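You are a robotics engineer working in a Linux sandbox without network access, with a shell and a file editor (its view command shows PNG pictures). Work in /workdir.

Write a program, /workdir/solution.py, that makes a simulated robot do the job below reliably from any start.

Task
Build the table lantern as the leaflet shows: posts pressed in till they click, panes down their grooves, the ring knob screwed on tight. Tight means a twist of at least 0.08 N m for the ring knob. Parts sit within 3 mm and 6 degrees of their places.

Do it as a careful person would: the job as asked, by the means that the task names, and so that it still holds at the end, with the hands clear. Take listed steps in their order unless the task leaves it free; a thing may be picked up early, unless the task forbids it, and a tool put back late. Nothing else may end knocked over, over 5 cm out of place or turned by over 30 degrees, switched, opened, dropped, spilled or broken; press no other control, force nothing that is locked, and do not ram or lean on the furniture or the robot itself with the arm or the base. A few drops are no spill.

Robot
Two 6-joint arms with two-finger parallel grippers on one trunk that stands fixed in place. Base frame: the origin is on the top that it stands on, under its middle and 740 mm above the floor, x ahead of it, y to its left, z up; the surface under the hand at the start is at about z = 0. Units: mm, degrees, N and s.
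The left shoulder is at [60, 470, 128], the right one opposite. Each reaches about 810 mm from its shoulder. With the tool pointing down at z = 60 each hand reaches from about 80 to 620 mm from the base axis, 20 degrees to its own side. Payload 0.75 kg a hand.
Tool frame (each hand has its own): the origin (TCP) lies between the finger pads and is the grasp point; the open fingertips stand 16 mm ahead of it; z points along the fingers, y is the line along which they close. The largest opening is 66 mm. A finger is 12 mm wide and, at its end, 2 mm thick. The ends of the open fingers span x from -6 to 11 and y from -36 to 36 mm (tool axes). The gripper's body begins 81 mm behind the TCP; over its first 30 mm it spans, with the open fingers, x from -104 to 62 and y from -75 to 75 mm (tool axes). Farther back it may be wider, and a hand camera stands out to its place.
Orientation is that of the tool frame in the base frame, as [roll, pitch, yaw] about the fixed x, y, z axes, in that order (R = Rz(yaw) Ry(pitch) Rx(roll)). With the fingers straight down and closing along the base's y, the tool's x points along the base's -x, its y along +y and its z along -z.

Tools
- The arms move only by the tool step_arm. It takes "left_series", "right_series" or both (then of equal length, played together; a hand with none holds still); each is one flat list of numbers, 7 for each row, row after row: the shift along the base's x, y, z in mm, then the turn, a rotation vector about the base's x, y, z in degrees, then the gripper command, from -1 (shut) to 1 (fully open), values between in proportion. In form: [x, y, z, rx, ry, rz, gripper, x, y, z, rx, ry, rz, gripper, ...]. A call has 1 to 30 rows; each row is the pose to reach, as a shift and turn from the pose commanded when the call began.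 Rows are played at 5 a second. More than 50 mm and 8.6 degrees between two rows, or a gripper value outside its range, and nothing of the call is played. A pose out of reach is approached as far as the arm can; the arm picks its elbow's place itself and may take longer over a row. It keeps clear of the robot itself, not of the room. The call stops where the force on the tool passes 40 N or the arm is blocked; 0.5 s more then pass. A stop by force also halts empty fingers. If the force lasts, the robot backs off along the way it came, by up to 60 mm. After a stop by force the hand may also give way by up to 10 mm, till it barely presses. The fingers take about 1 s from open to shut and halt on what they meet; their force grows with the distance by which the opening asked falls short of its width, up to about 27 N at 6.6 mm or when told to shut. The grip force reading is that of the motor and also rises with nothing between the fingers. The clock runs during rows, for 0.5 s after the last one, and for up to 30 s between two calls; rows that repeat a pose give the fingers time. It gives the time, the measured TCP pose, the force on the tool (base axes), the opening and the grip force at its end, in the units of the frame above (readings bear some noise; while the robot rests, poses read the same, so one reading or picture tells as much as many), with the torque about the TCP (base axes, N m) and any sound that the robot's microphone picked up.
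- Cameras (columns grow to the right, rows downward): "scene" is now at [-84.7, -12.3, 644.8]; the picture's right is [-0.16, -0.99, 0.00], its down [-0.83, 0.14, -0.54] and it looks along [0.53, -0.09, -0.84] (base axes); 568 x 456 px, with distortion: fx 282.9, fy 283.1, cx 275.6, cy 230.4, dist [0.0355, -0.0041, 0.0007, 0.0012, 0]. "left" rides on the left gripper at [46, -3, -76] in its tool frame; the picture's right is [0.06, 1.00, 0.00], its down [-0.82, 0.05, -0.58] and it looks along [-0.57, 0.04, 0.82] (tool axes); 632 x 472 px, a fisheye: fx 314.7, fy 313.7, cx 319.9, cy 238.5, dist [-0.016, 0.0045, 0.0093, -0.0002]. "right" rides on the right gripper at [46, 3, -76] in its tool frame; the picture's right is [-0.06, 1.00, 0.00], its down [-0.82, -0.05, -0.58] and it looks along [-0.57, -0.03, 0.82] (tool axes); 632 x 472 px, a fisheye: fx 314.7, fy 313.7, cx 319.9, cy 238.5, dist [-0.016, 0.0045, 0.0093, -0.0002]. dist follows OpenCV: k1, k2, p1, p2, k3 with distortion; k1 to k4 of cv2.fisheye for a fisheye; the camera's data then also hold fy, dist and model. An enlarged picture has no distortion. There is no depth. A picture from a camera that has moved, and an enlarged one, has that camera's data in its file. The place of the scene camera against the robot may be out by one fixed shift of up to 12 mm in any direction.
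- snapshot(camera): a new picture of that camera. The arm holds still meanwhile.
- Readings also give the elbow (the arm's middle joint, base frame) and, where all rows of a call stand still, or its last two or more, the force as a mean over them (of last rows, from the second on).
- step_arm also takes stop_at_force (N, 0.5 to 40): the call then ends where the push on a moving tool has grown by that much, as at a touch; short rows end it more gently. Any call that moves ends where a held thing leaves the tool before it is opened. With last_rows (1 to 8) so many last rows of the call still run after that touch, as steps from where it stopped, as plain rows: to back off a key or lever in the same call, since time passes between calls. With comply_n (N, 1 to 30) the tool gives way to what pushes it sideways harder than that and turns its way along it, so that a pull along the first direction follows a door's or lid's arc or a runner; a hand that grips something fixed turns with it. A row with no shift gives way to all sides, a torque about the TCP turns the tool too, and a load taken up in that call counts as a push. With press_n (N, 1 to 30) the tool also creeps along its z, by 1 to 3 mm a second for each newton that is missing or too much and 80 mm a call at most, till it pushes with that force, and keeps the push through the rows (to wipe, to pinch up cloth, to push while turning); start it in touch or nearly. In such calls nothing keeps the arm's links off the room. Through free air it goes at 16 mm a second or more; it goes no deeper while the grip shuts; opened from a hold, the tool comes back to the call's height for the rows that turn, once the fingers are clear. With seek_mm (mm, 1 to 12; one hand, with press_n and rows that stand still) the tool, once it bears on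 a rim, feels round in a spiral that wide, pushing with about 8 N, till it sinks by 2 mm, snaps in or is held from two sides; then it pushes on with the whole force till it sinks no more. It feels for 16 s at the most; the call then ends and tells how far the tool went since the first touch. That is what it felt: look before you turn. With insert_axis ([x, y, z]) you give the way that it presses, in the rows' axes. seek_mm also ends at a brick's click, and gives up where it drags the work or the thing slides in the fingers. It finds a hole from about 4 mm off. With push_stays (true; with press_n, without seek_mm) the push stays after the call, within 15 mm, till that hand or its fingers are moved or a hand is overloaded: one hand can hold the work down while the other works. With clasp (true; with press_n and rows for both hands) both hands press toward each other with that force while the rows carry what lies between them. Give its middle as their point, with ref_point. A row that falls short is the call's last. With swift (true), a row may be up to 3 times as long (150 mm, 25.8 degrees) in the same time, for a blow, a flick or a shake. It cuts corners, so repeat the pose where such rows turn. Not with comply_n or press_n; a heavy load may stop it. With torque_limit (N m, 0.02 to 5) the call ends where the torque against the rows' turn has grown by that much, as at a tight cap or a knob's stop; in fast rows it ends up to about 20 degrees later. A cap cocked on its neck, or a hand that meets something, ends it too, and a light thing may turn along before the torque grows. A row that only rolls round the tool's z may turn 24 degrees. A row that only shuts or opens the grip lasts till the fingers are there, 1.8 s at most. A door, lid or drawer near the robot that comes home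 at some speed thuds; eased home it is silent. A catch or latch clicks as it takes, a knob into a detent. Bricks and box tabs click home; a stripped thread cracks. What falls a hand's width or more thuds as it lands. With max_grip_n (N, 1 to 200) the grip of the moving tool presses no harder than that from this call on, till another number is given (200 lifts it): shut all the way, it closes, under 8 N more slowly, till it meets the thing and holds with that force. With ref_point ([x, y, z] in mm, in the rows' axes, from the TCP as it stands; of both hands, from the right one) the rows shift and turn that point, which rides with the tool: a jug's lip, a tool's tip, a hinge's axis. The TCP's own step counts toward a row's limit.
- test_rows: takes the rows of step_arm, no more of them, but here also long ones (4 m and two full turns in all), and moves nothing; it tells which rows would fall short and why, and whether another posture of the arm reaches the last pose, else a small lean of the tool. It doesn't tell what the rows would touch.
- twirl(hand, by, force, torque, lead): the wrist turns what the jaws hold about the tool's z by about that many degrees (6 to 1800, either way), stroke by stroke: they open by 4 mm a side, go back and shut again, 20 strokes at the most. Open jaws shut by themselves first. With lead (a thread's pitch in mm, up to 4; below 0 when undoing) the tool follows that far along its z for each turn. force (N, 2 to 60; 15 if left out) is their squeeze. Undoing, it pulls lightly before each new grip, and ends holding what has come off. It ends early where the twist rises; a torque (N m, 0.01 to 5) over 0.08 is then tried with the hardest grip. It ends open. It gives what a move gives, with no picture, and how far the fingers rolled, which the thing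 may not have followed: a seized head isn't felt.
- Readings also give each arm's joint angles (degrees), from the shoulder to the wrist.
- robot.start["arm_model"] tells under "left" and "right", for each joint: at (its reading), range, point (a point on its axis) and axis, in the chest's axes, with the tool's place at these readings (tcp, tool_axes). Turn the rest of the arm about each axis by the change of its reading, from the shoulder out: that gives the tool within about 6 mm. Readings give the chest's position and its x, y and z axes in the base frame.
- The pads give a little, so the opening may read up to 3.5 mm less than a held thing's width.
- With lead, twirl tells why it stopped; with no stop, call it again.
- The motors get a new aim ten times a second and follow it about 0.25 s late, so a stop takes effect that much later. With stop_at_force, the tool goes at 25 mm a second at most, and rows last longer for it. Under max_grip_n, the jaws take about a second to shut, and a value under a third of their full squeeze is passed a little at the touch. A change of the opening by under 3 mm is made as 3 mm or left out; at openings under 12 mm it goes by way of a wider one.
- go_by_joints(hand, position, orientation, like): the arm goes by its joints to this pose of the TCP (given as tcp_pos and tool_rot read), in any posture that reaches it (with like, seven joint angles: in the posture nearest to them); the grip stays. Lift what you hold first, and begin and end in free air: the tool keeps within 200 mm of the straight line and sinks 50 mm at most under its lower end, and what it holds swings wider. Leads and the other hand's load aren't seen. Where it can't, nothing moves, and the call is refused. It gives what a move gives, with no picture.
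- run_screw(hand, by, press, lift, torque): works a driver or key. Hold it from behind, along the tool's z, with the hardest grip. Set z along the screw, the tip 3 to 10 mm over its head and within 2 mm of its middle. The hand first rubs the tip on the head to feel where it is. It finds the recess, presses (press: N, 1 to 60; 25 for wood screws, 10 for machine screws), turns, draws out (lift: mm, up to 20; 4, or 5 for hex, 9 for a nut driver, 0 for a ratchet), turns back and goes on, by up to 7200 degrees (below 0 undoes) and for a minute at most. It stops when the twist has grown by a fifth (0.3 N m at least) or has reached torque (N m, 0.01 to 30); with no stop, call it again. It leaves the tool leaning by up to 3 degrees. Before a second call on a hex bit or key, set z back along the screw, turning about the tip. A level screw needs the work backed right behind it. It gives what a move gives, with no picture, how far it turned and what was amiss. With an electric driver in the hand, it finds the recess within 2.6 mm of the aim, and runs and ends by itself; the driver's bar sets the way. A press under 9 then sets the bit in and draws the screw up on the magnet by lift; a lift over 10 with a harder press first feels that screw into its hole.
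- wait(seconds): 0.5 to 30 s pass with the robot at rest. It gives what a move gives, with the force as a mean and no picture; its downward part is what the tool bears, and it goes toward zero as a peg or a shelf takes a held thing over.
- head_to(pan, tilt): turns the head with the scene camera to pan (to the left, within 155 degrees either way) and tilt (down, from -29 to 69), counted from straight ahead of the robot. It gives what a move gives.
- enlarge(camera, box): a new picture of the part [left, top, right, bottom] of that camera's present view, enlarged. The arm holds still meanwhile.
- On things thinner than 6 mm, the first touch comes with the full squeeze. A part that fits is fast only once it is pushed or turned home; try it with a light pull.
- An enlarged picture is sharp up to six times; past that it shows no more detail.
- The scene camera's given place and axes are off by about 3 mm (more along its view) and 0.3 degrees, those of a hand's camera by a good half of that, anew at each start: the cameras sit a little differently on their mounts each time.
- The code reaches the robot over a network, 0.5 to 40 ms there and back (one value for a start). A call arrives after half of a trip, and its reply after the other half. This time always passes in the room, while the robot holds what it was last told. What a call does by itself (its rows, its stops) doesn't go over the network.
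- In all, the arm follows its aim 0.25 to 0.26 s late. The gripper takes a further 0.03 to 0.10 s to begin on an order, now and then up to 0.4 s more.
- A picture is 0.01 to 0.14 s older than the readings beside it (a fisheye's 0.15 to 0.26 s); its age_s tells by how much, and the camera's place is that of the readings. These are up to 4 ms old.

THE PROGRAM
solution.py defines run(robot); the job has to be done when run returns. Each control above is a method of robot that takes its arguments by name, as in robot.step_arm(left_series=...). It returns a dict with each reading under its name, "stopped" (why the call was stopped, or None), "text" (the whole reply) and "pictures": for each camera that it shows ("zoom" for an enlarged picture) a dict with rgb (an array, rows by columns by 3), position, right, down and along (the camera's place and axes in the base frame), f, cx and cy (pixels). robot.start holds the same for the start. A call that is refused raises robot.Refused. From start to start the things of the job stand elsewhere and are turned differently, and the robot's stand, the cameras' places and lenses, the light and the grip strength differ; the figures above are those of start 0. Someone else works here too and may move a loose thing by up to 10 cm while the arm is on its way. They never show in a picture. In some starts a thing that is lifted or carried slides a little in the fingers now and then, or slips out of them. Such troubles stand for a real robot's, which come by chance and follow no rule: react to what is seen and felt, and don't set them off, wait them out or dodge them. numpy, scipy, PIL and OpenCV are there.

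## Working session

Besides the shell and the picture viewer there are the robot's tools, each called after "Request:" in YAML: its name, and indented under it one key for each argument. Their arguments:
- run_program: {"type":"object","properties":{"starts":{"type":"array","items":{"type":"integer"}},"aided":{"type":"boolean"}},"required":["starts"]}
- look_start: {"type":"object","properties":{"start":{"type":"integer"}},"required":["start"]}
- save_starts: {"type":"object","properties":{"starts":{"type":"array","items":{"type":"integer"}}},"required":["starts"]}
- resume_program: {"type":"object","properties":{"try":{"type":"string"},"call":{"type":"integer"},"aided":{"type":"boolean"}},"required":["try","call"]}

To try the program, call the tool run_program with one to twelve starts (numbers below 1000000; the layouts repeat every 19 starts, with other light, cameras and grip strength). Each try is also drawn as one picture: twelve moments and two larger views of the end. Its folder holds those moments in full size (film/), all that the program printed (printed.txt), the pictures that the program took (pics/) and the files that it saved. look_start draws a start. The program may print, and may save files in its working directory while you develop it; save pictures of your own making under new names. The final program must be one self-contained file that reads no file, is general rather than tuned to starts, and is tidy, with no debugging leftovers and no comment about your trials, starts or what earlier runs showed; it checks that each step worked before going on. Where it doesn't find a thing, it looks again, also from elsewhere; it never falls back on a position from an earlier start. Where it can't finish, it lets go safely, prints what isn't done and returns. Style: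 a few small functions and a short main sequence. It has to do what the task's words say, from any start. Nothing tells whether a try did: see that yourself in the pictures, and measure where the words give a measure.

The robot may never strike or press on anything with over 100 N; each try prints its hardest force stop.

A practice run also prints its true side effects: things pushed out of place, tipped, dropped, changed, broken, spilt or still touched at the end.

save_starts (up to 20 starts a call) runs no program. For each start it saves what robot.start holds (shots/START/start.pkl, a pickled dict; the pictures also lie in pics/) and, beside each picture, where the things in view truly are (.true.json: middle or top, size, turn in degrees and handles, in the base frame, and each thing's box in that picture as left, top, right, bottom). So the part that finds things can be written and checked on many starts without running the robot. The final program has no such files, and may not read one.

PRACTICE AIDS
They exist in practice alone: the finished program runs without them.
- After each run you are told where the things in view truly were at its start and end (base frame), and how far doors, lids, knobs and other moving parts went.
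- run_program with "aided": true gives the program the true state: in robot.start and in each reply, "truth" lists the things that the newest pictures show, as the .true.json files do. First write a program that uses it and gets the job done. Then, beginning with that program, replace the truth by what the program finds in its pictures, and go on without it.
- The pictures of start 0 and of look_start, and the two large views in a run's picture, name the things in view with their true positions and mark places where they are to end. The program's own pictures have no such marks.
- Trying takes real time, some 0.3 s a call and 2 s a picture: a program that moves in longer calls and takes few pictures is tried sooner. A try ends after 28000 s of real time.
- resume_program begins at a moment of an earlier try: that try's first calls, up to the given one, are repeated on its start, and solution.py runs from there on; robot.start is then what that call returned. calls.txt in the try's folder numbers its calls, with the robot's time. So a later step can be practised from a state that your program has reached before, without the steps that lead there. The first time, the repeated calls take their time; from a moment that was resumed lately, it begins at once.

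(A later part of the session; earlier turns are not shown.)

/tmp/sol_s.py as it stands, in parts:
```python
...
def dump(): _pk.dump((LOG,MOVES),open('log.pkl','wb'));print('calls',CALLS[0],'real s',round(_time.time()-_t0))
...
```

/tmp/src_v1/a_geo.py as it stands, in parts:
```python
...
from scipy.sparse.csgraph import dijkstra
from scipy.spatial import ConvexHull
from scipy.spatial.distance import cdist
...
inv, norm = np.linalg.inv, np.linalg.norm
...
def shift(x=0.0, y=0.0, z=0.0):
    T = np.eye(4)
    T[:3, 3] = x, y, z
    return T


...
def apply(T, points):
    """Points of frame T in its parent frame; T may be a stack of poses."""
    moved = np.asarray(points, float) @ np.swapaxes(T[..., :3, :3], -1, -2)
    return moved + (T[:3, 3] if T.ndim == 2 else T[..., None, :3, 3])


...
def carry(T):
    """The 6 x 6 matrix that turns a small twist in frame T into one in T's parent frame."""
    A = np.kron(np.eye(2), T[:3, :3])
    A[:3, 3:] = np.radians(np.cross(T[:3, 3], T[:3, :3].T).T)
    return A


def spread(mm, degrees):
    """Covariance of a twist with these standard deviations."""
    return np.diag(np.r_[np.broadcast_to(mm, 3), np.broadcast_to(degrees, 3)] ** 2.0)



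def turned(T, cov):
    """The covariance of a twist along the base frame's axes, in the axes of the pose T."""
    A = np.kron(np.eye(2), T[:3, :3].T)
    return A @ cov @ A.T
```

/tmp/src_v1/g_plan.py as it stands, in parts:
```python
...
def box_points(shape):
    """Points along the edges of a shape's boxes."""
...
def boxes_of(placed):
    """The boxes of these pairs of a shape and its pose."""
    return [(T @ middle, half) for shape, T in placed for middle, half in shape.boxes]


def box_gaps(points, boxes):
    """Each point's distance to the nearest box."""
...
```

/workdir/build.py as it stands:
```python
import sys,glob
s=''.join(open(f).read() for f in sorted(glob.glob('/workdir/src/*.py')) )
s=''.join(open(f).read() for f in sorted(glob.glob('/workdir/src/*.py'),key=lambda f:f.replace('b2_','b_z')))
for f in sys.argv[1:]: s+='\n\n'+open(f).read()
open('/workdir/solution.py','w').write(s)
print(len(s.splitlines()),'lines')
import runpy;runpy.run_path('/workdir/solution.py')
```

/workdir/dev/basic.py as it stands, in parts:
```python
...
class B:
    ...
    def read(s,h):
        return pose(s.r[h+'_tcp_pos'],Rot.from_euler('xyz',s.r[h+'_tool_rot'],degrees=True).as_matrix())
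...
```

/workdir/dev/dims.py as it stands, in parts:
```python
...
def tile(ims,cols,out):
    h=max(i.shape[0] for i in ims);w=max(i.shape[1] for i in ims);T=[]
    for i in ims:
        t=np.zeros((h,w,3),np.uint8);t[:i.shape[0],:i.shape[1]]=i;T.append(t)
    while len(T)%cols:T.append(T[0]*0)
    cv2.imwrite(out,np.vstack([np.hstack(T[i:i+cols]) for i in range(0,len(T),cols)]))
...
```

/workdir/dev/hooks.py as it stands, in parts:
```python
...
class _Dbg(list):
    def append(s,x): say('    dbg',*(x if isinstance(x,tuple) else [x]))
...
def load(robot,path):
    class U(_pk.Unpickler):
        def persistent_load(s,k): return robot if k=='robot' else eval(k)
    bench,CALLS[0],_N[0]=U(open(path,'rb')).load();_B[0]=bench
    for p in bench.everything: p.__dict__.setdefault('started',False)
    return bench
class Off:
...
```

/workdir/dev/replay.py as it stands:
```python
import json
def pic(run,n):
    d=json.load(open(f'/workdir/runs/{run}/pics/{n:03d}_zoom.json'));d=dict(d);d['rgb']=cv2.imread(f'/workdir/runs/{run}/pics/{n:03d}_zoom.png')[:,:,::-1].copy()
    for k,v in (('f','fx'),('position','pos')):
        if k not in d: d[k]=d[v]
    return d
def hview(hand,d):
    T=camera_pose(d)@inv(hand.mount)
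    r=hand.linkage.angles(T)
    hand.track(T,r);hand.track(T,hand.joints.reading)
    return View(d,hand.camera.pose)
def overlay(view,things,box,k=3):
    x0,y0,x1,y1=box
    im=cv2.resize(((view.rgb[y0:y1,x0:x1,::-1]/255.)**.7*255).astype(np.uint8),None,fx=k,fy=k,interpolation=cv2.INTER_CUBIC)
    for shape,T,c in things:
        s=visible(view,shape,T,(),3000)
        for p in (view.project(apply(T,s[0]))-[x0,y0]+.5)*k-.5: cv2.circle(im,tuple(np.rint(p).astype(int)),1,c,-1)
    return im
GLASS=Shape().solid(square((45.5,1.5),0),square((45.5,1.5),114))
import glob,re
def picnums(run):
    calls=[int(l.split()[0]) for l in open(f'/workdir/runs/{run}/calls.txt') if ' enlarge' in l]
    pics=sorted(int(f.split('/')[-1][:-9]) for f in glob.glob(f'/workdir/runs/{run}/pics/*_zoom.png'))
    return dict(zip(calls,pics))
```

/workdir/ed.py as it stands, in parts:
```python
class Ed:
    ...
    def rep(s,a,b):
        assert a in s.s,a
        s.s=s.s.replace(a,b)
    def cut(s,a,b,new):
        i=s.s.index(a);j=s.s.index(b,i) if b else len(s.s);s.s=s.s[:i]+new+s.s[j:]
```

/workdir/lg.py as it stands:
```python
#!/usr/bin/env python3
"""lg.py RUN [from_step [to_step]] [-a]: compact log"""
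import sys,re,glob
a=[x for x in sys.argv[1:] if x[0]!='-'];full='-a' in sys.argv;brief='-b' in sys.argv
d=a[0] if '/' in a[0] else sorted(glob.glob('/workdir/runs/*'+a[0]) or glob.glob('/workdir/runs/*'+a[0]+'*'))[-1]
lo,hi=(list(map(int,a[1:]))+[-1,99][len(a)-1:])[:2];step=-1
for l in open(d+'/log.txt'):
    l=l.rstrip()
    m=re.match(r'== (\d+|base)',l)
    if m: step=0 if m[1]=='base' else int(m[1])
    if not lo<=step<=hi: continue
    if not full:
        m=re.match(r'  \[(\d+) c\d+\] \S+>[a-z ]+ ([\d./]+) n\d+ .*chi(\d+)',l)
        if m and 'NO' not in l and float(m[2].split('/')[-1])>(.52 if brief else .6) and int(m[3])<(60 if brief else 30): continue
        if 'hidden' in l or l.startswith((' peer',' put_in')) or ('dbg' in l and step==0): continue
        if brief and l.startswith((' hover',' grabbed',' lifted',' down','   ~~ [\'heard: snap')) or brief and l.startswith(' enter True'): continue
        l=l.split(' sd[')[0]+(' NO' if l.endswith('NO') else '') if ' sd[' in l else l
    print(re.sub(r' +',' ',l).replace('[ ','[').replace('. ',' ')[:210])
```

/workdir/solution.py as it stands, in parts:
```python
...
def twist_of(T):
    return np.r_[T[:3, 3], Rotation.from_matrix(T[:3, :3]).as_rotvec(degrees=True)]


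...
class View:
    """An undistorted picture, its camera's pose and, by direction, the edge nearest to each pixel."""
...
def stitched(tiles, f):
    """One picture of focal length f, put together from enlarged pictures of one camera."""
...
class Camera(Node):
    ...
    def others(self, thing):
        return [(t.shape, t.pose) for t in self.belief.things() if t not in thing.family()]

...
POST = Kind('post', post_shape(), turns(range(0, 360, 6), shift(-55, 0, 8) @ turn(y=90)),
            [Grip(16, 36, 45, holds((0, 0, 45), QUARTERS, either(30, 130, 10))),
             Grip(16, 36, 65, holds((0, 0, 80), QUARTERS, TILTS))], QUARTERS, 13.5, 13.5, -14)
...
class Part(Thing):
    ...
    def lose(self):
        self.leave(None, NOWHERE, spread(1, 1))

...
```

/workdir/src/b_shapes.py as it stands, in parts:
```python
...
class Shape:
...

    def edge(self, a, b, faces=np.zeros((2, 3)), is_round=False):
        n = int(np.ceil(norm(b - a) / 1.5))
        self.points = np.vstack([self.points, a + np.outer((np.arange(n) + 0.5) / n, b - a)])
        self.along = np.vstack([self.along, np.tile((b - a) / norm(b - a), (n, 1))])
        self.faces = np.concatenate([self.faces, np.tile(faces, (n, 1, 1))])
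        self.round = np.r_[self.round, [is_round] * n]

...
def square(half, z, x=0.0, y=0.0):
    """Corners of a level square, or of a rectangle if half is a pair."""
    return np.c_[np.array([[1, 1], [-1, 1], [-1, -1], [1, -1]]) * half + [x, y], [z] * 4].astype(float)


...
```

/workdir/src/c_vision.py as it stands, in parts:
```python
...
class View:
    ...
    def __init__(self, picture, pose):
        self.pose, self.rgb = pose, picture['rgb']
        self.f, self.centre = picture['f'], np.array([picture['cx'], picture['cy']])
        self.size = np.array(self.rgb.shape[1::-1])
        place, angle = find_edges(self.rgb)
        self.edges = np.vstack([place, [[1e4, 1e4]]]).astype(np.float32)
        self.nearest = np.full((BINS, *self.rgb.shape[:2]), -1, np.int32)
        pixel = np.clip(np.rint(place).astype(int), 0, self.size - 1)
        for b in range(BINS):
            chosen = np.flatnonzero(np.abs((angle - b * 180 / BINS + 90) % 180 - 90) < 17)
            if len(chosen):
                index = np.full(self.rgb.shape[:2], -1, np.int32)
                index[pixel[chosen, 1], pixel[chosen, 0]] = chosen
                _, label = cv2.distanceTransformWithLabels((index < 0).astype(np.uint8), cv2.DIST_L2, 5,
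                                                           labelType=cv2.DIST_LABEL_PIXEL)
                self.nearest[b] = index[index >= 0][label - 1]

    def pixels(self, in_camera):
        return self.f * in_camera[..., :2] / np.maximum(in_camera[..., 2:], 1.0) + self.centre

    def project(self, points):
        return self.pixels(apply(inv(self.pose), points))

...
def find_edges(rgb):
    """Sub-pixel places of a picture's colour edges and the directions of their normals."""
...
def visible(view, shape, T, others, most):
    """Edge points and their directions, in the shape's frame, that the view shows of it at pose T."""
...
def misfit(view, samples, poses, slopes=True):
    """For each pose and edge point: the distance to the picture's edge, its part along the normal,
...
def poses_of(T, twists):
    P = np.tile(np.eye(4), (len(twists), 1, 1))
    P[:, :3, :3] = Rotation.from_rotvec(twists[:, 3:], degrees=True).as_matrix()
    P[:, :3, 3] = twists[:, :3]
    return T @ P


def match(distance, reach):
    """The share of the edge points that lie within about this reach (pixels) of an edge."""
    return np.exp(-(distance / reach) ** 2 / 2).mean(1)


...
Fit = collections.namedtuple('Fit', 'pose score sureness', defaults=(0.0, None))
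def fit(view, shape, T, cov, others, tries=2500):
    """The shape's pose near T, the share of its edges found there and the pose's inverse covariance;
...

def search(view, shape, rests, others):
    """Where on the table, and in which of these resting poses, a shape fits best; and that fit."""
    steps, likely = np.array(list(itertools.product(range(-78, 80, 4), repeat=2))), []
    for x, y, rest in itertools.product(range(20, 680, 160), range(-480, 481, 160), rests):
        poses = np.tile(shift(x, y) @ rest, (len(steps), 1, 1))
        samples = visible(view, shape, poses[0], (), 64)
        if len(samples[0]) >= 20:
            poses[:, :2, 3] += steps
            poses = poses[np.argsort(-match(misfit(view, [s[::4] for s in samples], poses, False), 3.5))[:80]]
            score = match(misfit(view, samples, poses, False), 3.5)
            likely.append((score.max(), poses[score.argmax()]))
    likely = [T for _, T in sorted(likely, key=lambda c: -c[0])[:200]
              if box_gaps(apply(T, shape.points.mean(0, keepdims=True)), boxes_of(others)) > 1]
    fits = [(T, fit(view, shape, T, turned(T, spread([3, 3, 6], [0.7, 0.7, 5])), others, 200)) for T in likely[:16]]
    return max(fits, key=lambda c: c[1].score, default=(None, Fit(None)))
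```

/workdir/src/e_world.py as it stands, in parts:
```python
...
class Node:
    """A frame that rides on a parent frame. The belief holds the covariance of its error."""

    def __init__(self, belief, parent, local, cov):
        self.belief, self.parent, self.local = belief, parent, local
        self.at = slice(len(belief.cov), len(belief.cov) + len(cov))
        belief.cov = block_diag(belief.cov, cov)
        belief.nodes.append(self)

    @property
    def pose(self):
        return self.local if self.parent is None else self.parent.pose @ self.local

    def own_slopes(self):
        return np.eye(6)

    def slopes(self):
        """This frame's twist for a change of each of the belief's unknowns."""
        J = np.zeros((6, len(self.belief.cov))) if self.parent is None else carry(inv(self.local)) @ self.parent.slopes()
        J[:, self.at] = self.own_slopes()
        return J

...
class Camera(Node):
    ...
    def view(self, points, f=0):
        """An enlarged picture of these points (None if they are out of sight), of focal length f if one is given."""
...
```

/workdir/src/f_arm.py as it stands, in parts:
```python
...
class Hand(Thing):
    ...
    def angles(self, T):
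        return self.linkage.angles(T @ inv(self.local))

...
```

```bash
cd /workdir && ./lg.py 028_start1 12 12 | grep -v screw | head -50; ./lg.py 028_start9 2 6 | tail -50
```

```text
== 12 ring knob c611 t1131 r2135
 TROUBLE no hand can bring the ring knob to its place c613
 FREE [] c613 t1143 r2144
 found base[251 50 0] post b[135 303 0] pane b[309 256 0] ring k[97 -166 14]
== 12 ring knob c625 t1143 r2155
 TROUBLE no hand can bring the ring knob to its place c625
 FREE [] c625 t1143 r2155
 found base[251 50 0] post b[135 303 0] pane b[309 256 0] ring k[97 -166 14]
== 12 ring knob c637 t1143 r2168
 way 26.0 [('left', [-2.0, 13.0, 31.0, 85.0, -98.0, 81.0]), ('right', [-2.0, 4.0, -4.0, 49.0, -32.0, 106.0]), ('left', [-0.0, 0.0, 34.0, 0.0, 180.0, 0.0])]
 grabbed gap 32.0 hold err [0.2 -0 0.4 -0 0.2 0 ] grip 33.9
 lifted 32.0 [0.0, -0.2, -1.3] [-0.06, 0.0, 0.01] c646 t1167 r2189
 grabbed gap 22.4 hold err [1.3 -0 -1.8 0 0.2 -0 ] grip 33.0
 grabbed gap 5.0 hold err [0.8 -0 0.2 0 0.1 -0 ] grip 32.6
 hover [1.5 -0.2 14.5 -0.5 0.3 0.1] q [-66.3 25.3 48.8 1.4 108.7 -160.8]
 hover [0.4 -0.2 13.5 -0.2 0.6 0.1] q [-66.3 26.5 46.9 1.4 110.2 -160.8]
 enter False [-1.8 -1.4 9.4 0 0 0 ] [-1.9, 3.5, 2.4] [0.05, 0.02, 0.02]
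 hover [0.8 0 14.7 -0.3 0.6 0 ] q [-66.5 27.1 45.8 1.8 111.3 -160.9]
 hover [-0.7 -0.1 14.5 -0.5 1 0.1] q [-66.6 27.4 45.3 1.9 111.3 -161 ]
 enter False [-3.5 -1.5 9 -0.2 0.7 0.2] [0.6, 0.0, 4.3] [0.05, 0.05, -0.01]
 hover [2 0.7 16.1 -0.4 0.7 0.1] q [-66.6 26.8 46 1.9 111.2 -160.9]
 hover [0.2 1 15.1 0.1 0.8 -0.1] q [-66.5 27.1 45.7 1.4 111.2 -160.8]
 enter False [-2.2 -0.5 9.1 0 0.4 -0 ] [-0.5, 1.8, 2.4] [0.0, -0.02, -0.01]
 hover [0.9 0.7 14.8 -0.3 0.5 -0.2] q [-66.5 26.9 46 1.7 111 -160.7]
 hover [-0 0.5 13.4 -0 1 -0.1] q [-66.3 26.5 47 1.3 110 -160.7]
 enter True [-0 -1.1 6.2 0.3 -0 0 ] [-1.3, 1.8, -0.2] [-0.09, 0.02, 0.0]
 down [-0 -1.1 6.2 0.3 -0 0 ] [-1.3, 1.8, -0.2] [-0.09, 0.02, 0.0] 5.0
 [339 c748] left>roof 0.84 n880 d[-1.2 1.3 0.4 0.4 0.1 2.3] chi45
 [341 c764] left>roof 0.87 n908 d[-0.7 -0.6 0 -0.1 0.1 1.8] chi30
 TROUBLE the fingers have missed the ring knob c767
 FREE [] c767 t1324 r2461
 [344 c777] right>base 0.50/0.51 n744 d[2.3 -2.6 -1.2 -0.1 0 0.1] chi19
 [346 c777] right>pane board 0.52/0.55 n117 d[-0.3 1 1.2 0.1 0.1 -0.2] chi4
 search best 0.33 [315 110.8 14.1]
 search best 0.34 [-25.8 -120 14.1]
 found base[251 50 0] post b[135 303 0] pane b[309 256 0]
== 12 ring knob c796 t1384 r2561
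 way 2.2 [('left', [-0.0, 0.0, 34.0, 0.0, 180.0, 0.0])]
 grabbed gap 4.8 hold err [-0.2 0 -0.3 -0 -0.4 -0 ] grip 33.0
 [352 c816] left>roof 0.87 n870 d[0.6 -1 0.1 -0.1 0.1 3.7] chi128
 [354 c833] left>roof 0.88 n872 d[1 -1.1 0.1 0.3 0.2 2.1] chi45
 [356 c848] left>roof 0.85 n876 d[0.3 -0 0.2 0.3 0.1 1.9] chi34
 [358 c863] left>roof 0.85 n899 d[0.3 0.3 0.2 0.1 0.1 -1.8] chi30
 [360 c878] left>roof 0.86 n892 d[1 -0 0.2 0.2 0.1 3.2] chi99
 [362 c896] left>roof 0.83 n850 d[1.9 -1 -0.3 -0.2 -0.2 2.1] chi44
 dbg sits [0.1 -0 -0.2 0.2 -0.2 18.5]
 FREE [] c955 t1550 r2912
END c956 t1558 r2921
 TROUBLE the post does not enter c224
 FREE [('left', 15.4, array([332.1, 14.1, 129.5]))] c224 t414 r943
 [129 c239] scene>post 0.11/0.49 n158 d[0 3.2 0.3 2 0 0 ] chi7 NO
 [130 c239] scene>post 0.04/0.03 n191 d[-3 1.6 1.5 -0.1 -0.1 -0.1] chi13 NO
 [131 c239] scene>post 0.08/0.09 n139 d[-2.5 1.1 1.3 -1.3 -0.3 -0.3] chi10 NO
 found base[283 -36 0] post b[180 172 0] pane b[416 152 0] roof[449 -257 0] top fr[294 -208 0] ring k[161 -213 14] post[366 109 8]
== 4 post c239 t429 r1002
 way 0.0 [('left', [2.0, 0.0, 91.0, 0.0, 170.0, 0.0])]
 hover [1.8 1.3 18.9 -0 -0.7 0 ] q [-56.3 28.9 67.4 -7.4 73 35.5]
 hover [0.1 0.5 18.6 -0.1 -0.3 -0 ] q [-56.3 28.9 67.5 -7.2 73.4 35.5]
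 enter True [-0.8 1.7 3.7 0 0.1 -0.4] [2.8, -3.4, 0.7] [0.09, 0.08, -0.01]
 down [-0.1 1.7 1 0.2 -0.2 -0.2] [2.4, -3.4, 0.6] [0.12, -0.01, -0.05] 15.4
 ~~ ['heard: snap']
 dbg sits [-0.2 -0.2 -0.1 0 0 -0.1]
== 5 post c261 t490 r1092
 TROUBLE no hand can bring the post to its place c263
 FREE [] c263 t502 r1103
 found base[283 -36 0] post b[180 172 0] pane b[416 152 0] roof[449 -257 0] top fr[294 -208 0] ring k[161 -213 14] post[365 110 8]
== 5 post c275 t502 r1121
 TROUBLE no hand can bring the post to its place c275
 FREE [] c275 t502 r1122
 found base[283 -36 0] post b[180 172 0] pane b[416 152 0] roof[449 -257 0] top fr[294 -208 0] ring k[161 -213 14] post[365 110 8]
== 5 post c287 t502 r1141
 TROUBLE no hand can bring the post to its place c287
 FREE [] c287 t502 r1141
 [161 c292] right>leaflet 0.90 n209 d[-6.1 -13.5 -8.3 -1.1 0 -0.1] chi30
 [164 c292] right>pane board 0.44/0.54 n335 d[0.4 3.9 -5.9 0.2 -0.3 0.2] chi19 NO
 search best 0.56 [434 150 0.]
 [167 c292] right>ring knob 0.21/0.52 n66 d[1 -4.1 -1.4 0.3 -0.5 0.1] chi13 NO
 search best 0.53 [174 -218 14.1]
 [168 c292] right>ring knob 0.53 n76 d[-0.5 -1.1 -0 -0.3 -4.1 1 ] chi7
 search best 0.00 [415.7 384.7 8 ]
 [170 c298] left>post 0.46/0.49 n108 d[3.3 -6.3 -1.6 1.7 0 -1.4] chi11 NO
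 [171 c298] left>post 0.07/0.07 n205 d[10 4.8 1.2 -1.7 1.6 -1.6] chi17 NO
 [172 c298] left>post 0.77 n91 d[-4.9 -13.6 -0.8 0.1 -0.1 2.4] chi39
 found base[292 -41 0] post b[192 162 0] pane b[417 155 0] roof[460 -260 0] top fr[305 -213 0] ring k[173 -219 14]
== 5 post c299 t567 r1259
 TROUBLE no hand can bring the post to its place c299
 FREE [] c299 t567 r1259
 search best 0.40 [306 -206 0.]
 [175 c304] left>pane board 0.67/0.67 n597 d[2.2 5.1 1 0.3 -0.4 0.4] chi31
 search best 0.59 [174 -210 14.1]
 [178 c304] left>ring knob 0.59 n26 d[-0.4 -0.8 1.6 -0.1 -1.5 0.4] chi2
 found base[290 -36 0] post b[184 172 0] pane b[418 156 0] roof[460 -257 0] top fr[303 -211 0] ring k[173 -207 14]
== 5 post c317 t604 r1335
 TROUBLE no hand can bring the post to its place c317
 TROUBLE giving up c317
 FREE [] c317 t604 r1335
 FREE [] c317 t604 r1335
END c317 t604 r1335
```

```bash
cd /workdir && cp -r src /tmp/src_v2 && python3 - <<'EOF'
from ed import Ed
with Ed('src/a_geo.py') as e:
    e.rep('''


def turned(T, cov):
    """The covariance of a twist along the base frame's axes, in the axes of the pose T."""
    A = np.kron(np.eye(2), T[:3, :3].T)
    return A @ cov @ A.T
''','''

def turned(T, cov, point=(0, 0, 0)):
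    """The covariance of a twist along the base frame's axes at this point of frame T, as one in frame T."""
    A = carry(shift(*point)) @ np.kron(np.eye(2), T[:3, :3].T)
    return A @ cov @ A.T

''')
with Ed('src/b_shapes.py') as e:
    e.rep('''    def edge(self, a, b''','''    @property
    def middle(self):
        return (self.points.min(0) + self.points.max(0)) / 2

    def edge(self, a, b''')
with Ed('src/c_vision.py') as e:
    e.rep('''        place, angle = find_edges(self.rgb)
        self.edges = np.vstack([place, [[1e4, 1e4]]]).astype(np.float32)
''','''        self.use(*find_edges(self.rgb))

    def use(self, place, angle):
        self.edges, self.angles = np.vstack([place, [[1e4, 1e4]]]).astype(np.float32), angle
''')
    e.rep('''    def pixels(self, in_camera):''','''    def leave_out(self, placed):
        """Forgets the edges that these pairs of a shape and its pose account for."""
        keep = np.ones(len(self.angles), bool)
        for shape, T in placed:
            points, along = visible(self, shape, T, placed, 3000)
            pixels, ahead = (self.project(apply(T, p)) for p in (points, points + along))
            for (du, dv), near in zip(ahead - pixels, KDTree(self.edges[:-1]).query_ball_point(pixels, 3.5)):
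                keep[near] &= np.abs(np.cos(np.radians(self.angles[near]) - np.arctan2(dv, du))) > 0.3
        self.use(self.edges[:-1][keep], self.angles[keep])

    def pixels(self, in_camera):''')
    e.cut('def search(view','    return max(fits, key=lambda c: c[1].score, default=(None, Fit(None)))','''def likely_poses(view, shape, rests, spots):
    """These poses, each moved to where it suits the view best within 80 mm of each spot; the likeliest first."""
    steps, likely = np.array(list(itertools.product(range(-78, 80, 4), repeat=2))), []
    for (x, y), rest in itertools.product(spots, rests):
        poses = np.tile(shift(x, y) @ rest, (len(steps), 1, 1))
        samples = visible(view, shape, poses[0], (), 64)
        if len(samples[0]) >= 20:
            poses[:, :2, 3] += steps
            poses = poses[np.argsort(-match(misfit(view, [s[::4] for s in samples], poses, False), 3.5))[:80]]
            score = match(misfit(view, samples, poses, False), 3.5)
            likely.append((score.max(), poses[score.argmax()]))
    return [T for _, T in sorted(likely, key=lambda c: -c[0])[:200]]


def search_fallen(view, shape, spot, others):
    """The best fit of a shape that has fallen near a spot, where it may lean on others or lie on them."""
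    corners, fits = box_points(shape), []
    rests = poses_of(np.eye(4), np.c_[np.zeros((1500, 3)), Rotation.random(1500, 0).as_rotvec(degrees=True)])
    rests[:, :3, 3] = -np.c_[(rests[:, :3, :3] @ shape.middle)[:, :2], apply(rests, corners)[..., 2].min(1)]
    view.leave_out(others)
    for T in likely_poses(view, shape, rests, square(80, 0, *spot[:2])[:, :2])[:40]:
        sight = view.pose[:3, 3] - apply(T, shape.middle)
        sight = np.r_[sight / norm(sight), 0, 0, 0]
        nearer = poses_of(np.eye(4), np.outer(np.arange(0, 200, 5), sight)) @ T
        T = nearer[np.argmax(box_gaps(apply(nearer, corners), boxes_of(others)).min(1) > -4)]
        fits.append(fit(view, shape, T, turned(T, spread(4, 6) + np.outer(sight, sight) * 400, shape.middle), others, 400))
    return max(fits, key=lambda found: found.score, default=Fit(None))


def search(view, shape, rests, others):
    """Where on the table, and in which of these resting poses, a shape fits best; and that fit."""
    likely = [T for T in likely_poses(view, shape, rests, itertools.product(range(20, 680, 160), range(-480, 481, 160)))
              if box_gaps(apply(T, shape.points.mean(0, keepdims=True)), boxes_of(others)) > 1]
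    fits = [(T, fit(view, shape, T, turned(T, spread([3, 3, 6], [0.7, 0.7, 5])), others, 200)) for T in likely[:16]]
''')
with Ed('src/a_geo.py') as e:
    e.rep('from scipy.spatial import ConvexHull','from scipy.spatial import ConvexHull, KDTree')
EOF
tail -5 src/c_vision.py; cat ed.py; ls runs/028_start9 | head -40; sed -n 150,175p runs/028_start9/calls.txt | cut -c1-150; ./lg.py 028_start9 3 3 | tail -30
```

```text
    """Where on the table, and in which of these resting poses, a shape fits best; and that fit."""
    likely = [T for T in likely_poses(view, shape, rests, itertools.product(range(20, 680, 160), range(-480, 481, 160)))
              if box_gaps(apply(T, shape.points.mean(0, keepdims=True)), boxes_of(others)) > 1]
    fits = [(T, fit(view, shape, T, turned(T, spread([3, 3, 6], [0.7, 0.7, 5])), others, 200)) for T in likely[:16]]
    return max(fits, key=lambda c: c[1].score, default=(None, Fit(None)))
class Ed:
    def __init__(s,p): s.p='/workdir/'+p;s.s=open(s.p).read()
    def __enter__(s): return s
    def __exit__(s,e,*a):
        if not e: open(s.p,'w').write(s.s)
    def rep(s,a,b):
        assert a in s.s,a
        s.s=s.s.replace(a,b)
    def cut(s,a,b,new):
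        i=s.s.index(a);j=s.s.index(b,i) if b else len(s.s);s.s=s.s[:i]+new+s.s[j:]
calls.txt
film
film.png
fits
log.txt
pics
printed.txt
solution.py
state_00_c30.pkl
state_01_c44.pkl
state_01p_c51.pkl
state_02_c79.pkl
state_02p_c90.pkl
state_03_c109.pkl
state_03p_c119.pkl
state_04_c143.pkl
state_04_c170.pkl
state_04_c239.pkl
state_04p_c154.pkl
state_04p_c178.pkl
state_04p_c239.pkl
state_05_c261.pkl
state_05_c275.pkl
state_05_c287.pkl
state_05_c299.pkl
state_05_c317.pkl
state_free_c155.pkl
state_free_c224.pkl
state_free_c263.pkl
state_free_c275.pkl
state_free_c287.pkl
state_free_c299.pkl
state_free_c317.pkl
150 297.8 s enlarge
151 299.4 s step_arm
152 300.3 s step_arm
153 301.9 s step_arm
154 304.2 s step_arm
155 309.2 s step_arm
156 310.7 s step_arm
157 311.5 s go_by_joints
158 316.8 s step_arm
159 316.8 s enlarge
160 316.8 s enlarge
161 316.8 s enlarge
162 316.9 s enlarge
163 316.9 s enlarge
164 316.9 s enlarge
165 316.9 s enlarge
166 316.9 s enlarge
167 316.9 s enlarge
168 316.9 s enlarge
169 317.0 s enlarge
170 317.0 s enlarge
171 350.7 s step_arm
172 350.7 s enlarge
173 352.4 s step_arm
174 354.5 s step_arm
175 354.5 s enlarge
== 3 post c109 t218 r617
 way 1.7 [('left', [1.0, 0.0, 92.0, 0.0, 165.0, 0.0])]
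 grabbed gap 15.4 hold err [-0.2 0 0.8 -0 0.2 0 ] grip 23.0
 lifted 15.4 [-1.2, 0.2, -1.2] [-0.03, -0.01, 0.01] c119 t242 r642
 hover [0.7 0.2 19.4 0.1 -0.4 0.1] q [-71 38.5 51.3 -5.2 75.9 19.7]
 hover [0.4 1.5 17.6 0 -0.6 -0.1] q [-70.8 38.3 52 -5.4 75.2 20.2]
 enter True [-0.1 1.2 6.2 -0.1 -0.3 0.1] [0.6, -4.1, -0.4] [0.02, 0.05, -0.03]
 down [1.6 2.4 0.5 0.2 -0.6 0.3] [0.8, -1.3, 6.8] [0.17, 0.09, 0.02] 15.4
 ~~ ['heard: snap']
 dbg sits [0 -0.1 -0.1 -0.1 -0 0.2]
```

```bash
cd /workdir && export OMP_NUM_THREADS=1 OPENBLAS_NUM_THREADS=1 && python3 build.py dev/hooks.py dev/replay.py && cat > /tmp/t1.py <<'EOF'
exec(open('/workdir/solution.py').read())
run_='028_start9';P=picnums(run_)
b0=load(Off(9),f'runs/{run_}/state_free_c155.pkl');spot=apply(b0.left.load.pose,POST.shape.middle);print(spot)
b=load(Off(9),f'runs/{run_}/state_04_c170.pkl')
part=[p for p in b.posts if p.parent is None][0];print(twist_of(part.pose));part.lose()
view=View(stitched([pic(run_,P[c]) for c in range(159,171)],850),b.scene.pose);n0=len(view.edges)
t=_time.time();f=search_fallen(view,part.shape,spot,b.scene.others(part));print(_time.time()-t,n0,len(view.edges),f.score,apply(f.pose,part.shape.middle),f.pose[:3,2],np.sort(_last)[-5:])
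c=view.project(apply(f.pose,part.shape.middle)).astype(int)
im=view.rgb[:,:,::-1].copy()
for u,v in np.rint(view.edges[:-1]).astype(int): im[min(v,im.shape[0]-1),min(u,im.shape[1]-1)]=(0,0,255)
a=overlay(view,[(part.shape,f.pose,(0,255,0))],(c[0]-200,c[1]-160,c[0]+200,c[1]+160),2)
cv2.imwrite('/tmp/m.png',np.hstack([a,cv2.resize(im[c[1]-160:c[1]+160,c[0]-200:c[0]+200],None,fx=2,fy=2)]))
EOF
python3 /tmp/t1.py
```

```text
1806 lines
[329.3  35.3 127.1]
[351.6 -15.6   8.  -72.6  67.1  72.6]
31.69940733909607 101801 91274 0.6610465991676796 [349.1  52.8  -3.4] [-0.3 -0.9  0.5] []
```

View /tmp/m.png

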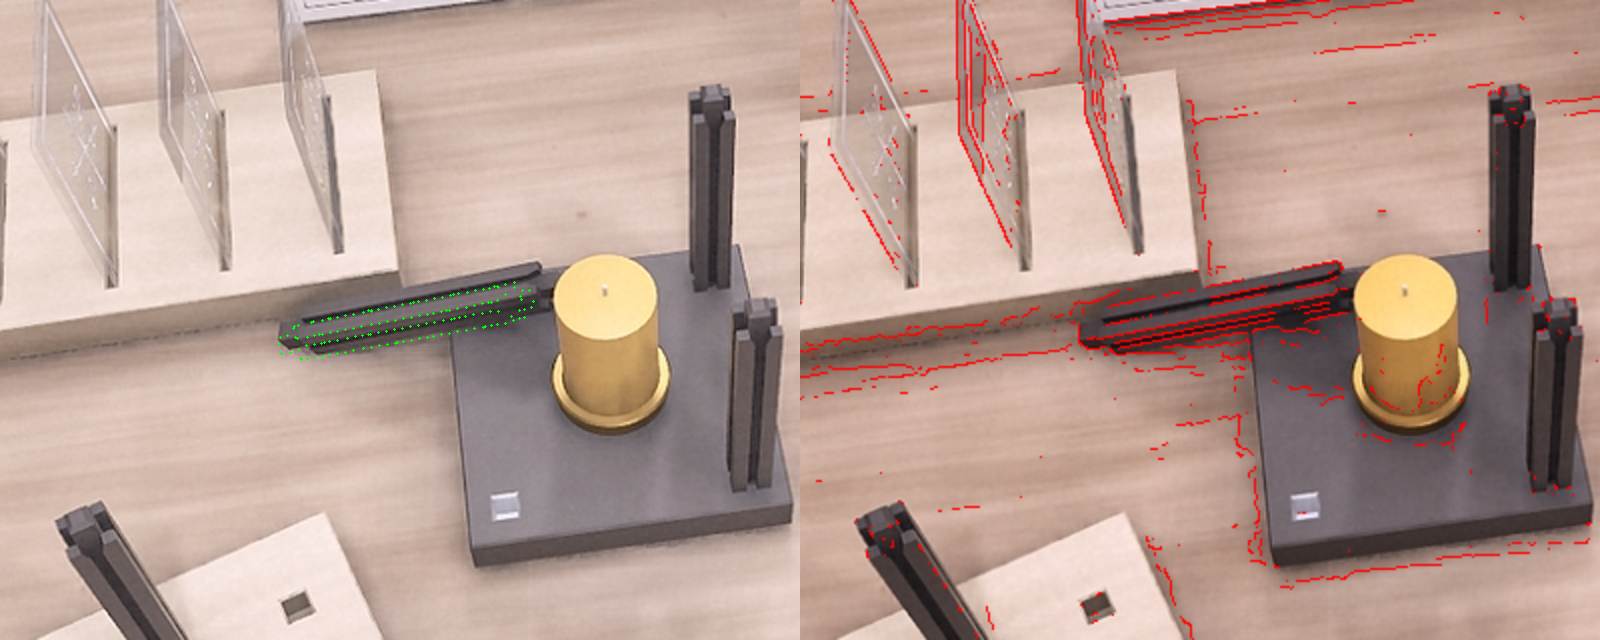

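```bash
cd /workdir && export OMP_NUM_THREADS=1 OPENBLAS_NUM_THREADS=1 && cat > /tmp/t1.py <<'EOF'
exec(open('/workdir/solution.py').read())
run_='028_start9';P=picnums(run_)
b0=load(Off(9),f'runs/{run_}/state_free_c155.pkl');spot=apply(b0.left.load.pose,POST.shape.middle)
b=load(Off(9),f'runs/{run_}/state_04_c170.pkl')
part=[p for p in b.posts if p.parent is None][0];part.lose()
view=View(stitched([pic(run_,P[c]) for c in range(159,171)],850),b.scene.pose);n0=len(view.edges)
shape=part.shape;others=b.scene.others(part);corners=box_points(shape);boxes=boxes_of(others)
rests = poses_of(np.eye(4), np.c_[np.zeros((1500, 3)), Rotation.random(1500, 0).as_rotvec(degrees=True)])
rests[:, :3, 3] = -np.c_[(rests[:, :3, :3] @ shape.middle)[:, :2], apply(rests, corners)[..., 2].min(1)]
view.leave_out(others)
L=likely_poses(view, shape, rests, square(80, 0, *spot[:2])[:, :2])
_pk.dump((view,L),open('/tmp/L.pkl','wb'))
for T in L[:40]:
    sight = view.pose[:3, 3] - apply(T, shape.middle);sight = np.r_[sight / norm(sight), 0, 0, 0]
    nearer = poses_of(np.eye(4), np.outer(np.arange(0, 200, 5), sight)) @ T
    T = nearer[np.argmax(box_gaps(apply(nearer, corners), boxes).min(1) > -4)]
    f=fit(view, shape, T, turned(T, spread(4, 6) + np.outer(sight, sight) * 400, shape.middle), others, 400)
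    print(apply(T,shape.middle),(T[:3,2]*100).round(),'->',apply(f.pose,shape.middle),(f.pose[:3,2]*100).round(),'%.2f'%f.score,len(visible(view,shape,f.pose,others,500)[0]),box_gaps(apply(f.pose,corners),boxes).min().round())
EOF
python3 /tmp/t1.py
```

```text
[301.1  27.9  72.3] [-45.  57.  69.] -> [325.6  31.4  32.1] [-50.  56.  67.] 0.58 101 -18.0
[459.3 141.3  47.4] [ 76.  16. -63.] -> [457.8 140.9  52.4] [ 75.  17. -64.] 0.47 40 -1.0
[327.3  49.3  28.5] [-17. -93.  33.] -> [345.4  52.2   1.2] [-16. -93.  33.] 0.57 127 -27.0
[297.2  24.1  72.9] [ 51. -50. -70.] -> [304.7  25.5  61.7] [ 51. -49. -71.] 0.47 128 -11.0
[315.3  33.3  46.1] [ 39.  69. -61.] -> [333.9  32.5  20.6] [ 35.  74. -58.] 0.56 135 -24.0
[311.3  25.3  54.9] [-48. -47.  74.] -> [308.   24.7  68.3] [-46. -52.  72.] 0.49 124 9.0
[331.3  45.3  29.3] [ 24.  92. -31.] -> [350.5  48.7  -3.6] [ 18.  91. -36.] 0.54 115 -36.0
[293.2  39.5  79.1] [ 42. -42. -81.] -> [302.7  43.4  67.2] [ 56. -36. -75.] 0.52 114 -10.0
[321.2  47.3  41.6] [-11.  98.  18.] -> [343.1  50.8   6.8] [-16.  98.  13.] 0.57 116 -11.0
[321.1  47.3  47.1] [ 28. -92. -28.] -> [337.4  46.8  24.4] [ 27. -92. -30.] 0.53 166 -6.0
[301.1  35.7  72.3] [-45.  57.  69.] -> [291.9  35.4  79. ] [-48.  62.  62.] 0.50 148 7.0
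[329.1  43.5  36.2] [-17.  98.  10.] -> [345.   45.8   0.5] [-15.  98.  10.] 0.59 122 -15.0
[307.3  57.3  58.7] [ 50. -31. -81.] -> [319.1  64.5  36.2] [ 55. -33. -77.] 0.46 114 -20.0
[313.1  39.6  59. ] [-41.  77.  49.] -> [324.   40.2  41.7] [-40.  78.  49.] 0.55 196 -11.0
[329.   47.4  39.3] [ 21. -97. -13.] -> [334.6  49.1  18. ] [ 15. -98. -11.] 0.59 130 -11.0
[329.1  47.4  33.6] [ 10. -99.  -4.] -> [347.6  51.9  -3.6] [   9. -100.   -2.] 0.58 128 -15.0
[319.3  57.3  50.8] [ 51. -51. -70.] -> [325.2  55.9  37.6] [ 52. -49. -70.] 0.60 149 -14.0
[309.2  39.6  55.2] [ 36. -84. -41.] -> [336.1  43.4  14.9] [ 34. -84. -42.] 0.55 108 -20.0
[319.3  45.3  43.7] [ 51.  65. -57.] -> [326.6  45.7  32. ] [ 42.  59. -69.] 0.54 115 -20.0
[323.3  49.3  29.3] [ 24.  92. -31.] -> [340.8  51.5   9.1] [ 21.  90. -38.] 0.60 166 -24.0
[335.3  49.3  28.5] [-17. -93.  33.] -> [333.6  44.8  20.3] [-13. -95.  28.] 0.58 165 -6.0
[329.   47.4  37.1] [ 21. -97. -10.] -> [349.9  52.3   6.4] [ 16. -98. -11.] 0.52 161 -10.0
[319.3  37.3  42.6] [ 55.  63. -55.] -> [309.   36.6  51.7] [ 41.  62. -67.] 0.46 134 2.0
[297.2  43.4  73.4] [ 58. -39. -72.] -> [302.9  44.5  66.3] [ 57. -42. -71.] 0.49 123 -10.0
[311.3  25.3  55.5] [ 58.  30. -76.] -> [312.2  23.9  51.4] [ 55.  26. -80.] 0.46 66 -6.0
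[319.3  33.3  42.6] [ 55.  63. -55.] -> [313.5  29.3  52.7] [ 39.  66. -64.] 0.48 132 -1.0
[320.4  33.   47.8] [ 51.  65. -57.] -> [302.6  33.1  75.4] [ 41.  63. -66.] 0.51 145 13.0
[321.   43.5  49.3] [-31.  89.  34.] -> [333.7  47.7  15.3] [-29.  90.  31.] 0.54 141 -12.0
[331.3  53.3  31.4] [-32. -87.  38.] -> [349.1  52.8  -3.4] [-26. -85.  45.] 0.66 129 -40.0
[325.1  47.3  39.7] [ 13. -98. -17.] -> [326.1  46.3  37.1] [ 15. -98. -11.] 0.60 260 -2.0
[313.1  51.2  54.3] [ 29. -87. -39.] -> [309.2  47.9  64.7] [ 33. -86. -40.] 0.50 206 7.0
[301.3  43.4  63.8] [ 31. -77. -56.] -> [302.6  39.3  75.2] [ 43. -74. -52.] 0.55 177 10.0
[329.1  47.4  33.4] [ 14. -99.  -5.] -> [329.9  46.3  31.8] [ 10. -99.  -3.] 0.62 261 -3.0
[309.2  31.8  57.8] [-54.  70.  47.] -> [322.9  33.1  43.3] [-42.  75.  52.] 0.58 189 -11.0
[487.3 145.3  31.6] [ 91.  19. -36.] -> [485.7 146.2  33.9] [ 91.  13. -39.] 0.48 80 -1.0
[317.   39.6  53.7] [-38.  83.  40.] -> [308.   34.6  67.5] [-32.  87.  37.] 0.54 186 13.0
[301.1  20.2  71. ] [ 51. -53. -67.] -> [313.1  22.9  54.6] [ 51. -48. -71.] 0.50 109 -10.0
[309.1  47.3  59.7] [-44.  74.  51.] -> [326.5  48.   36.5] [-43.  73.  53.] 0.63 182 -7.0
[327.3  41.3  36.3] [ 34.  83. -44.] -> [342.7  45.8   5.7] [ 29.  81. -51.] 0.66 152 -34.0
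[313.   39.6  60.6] [ 42. -74. -52.] -> [328.5  44.7  23. ] [ 39. -78. -48.] 0.54 134 -15.0
```

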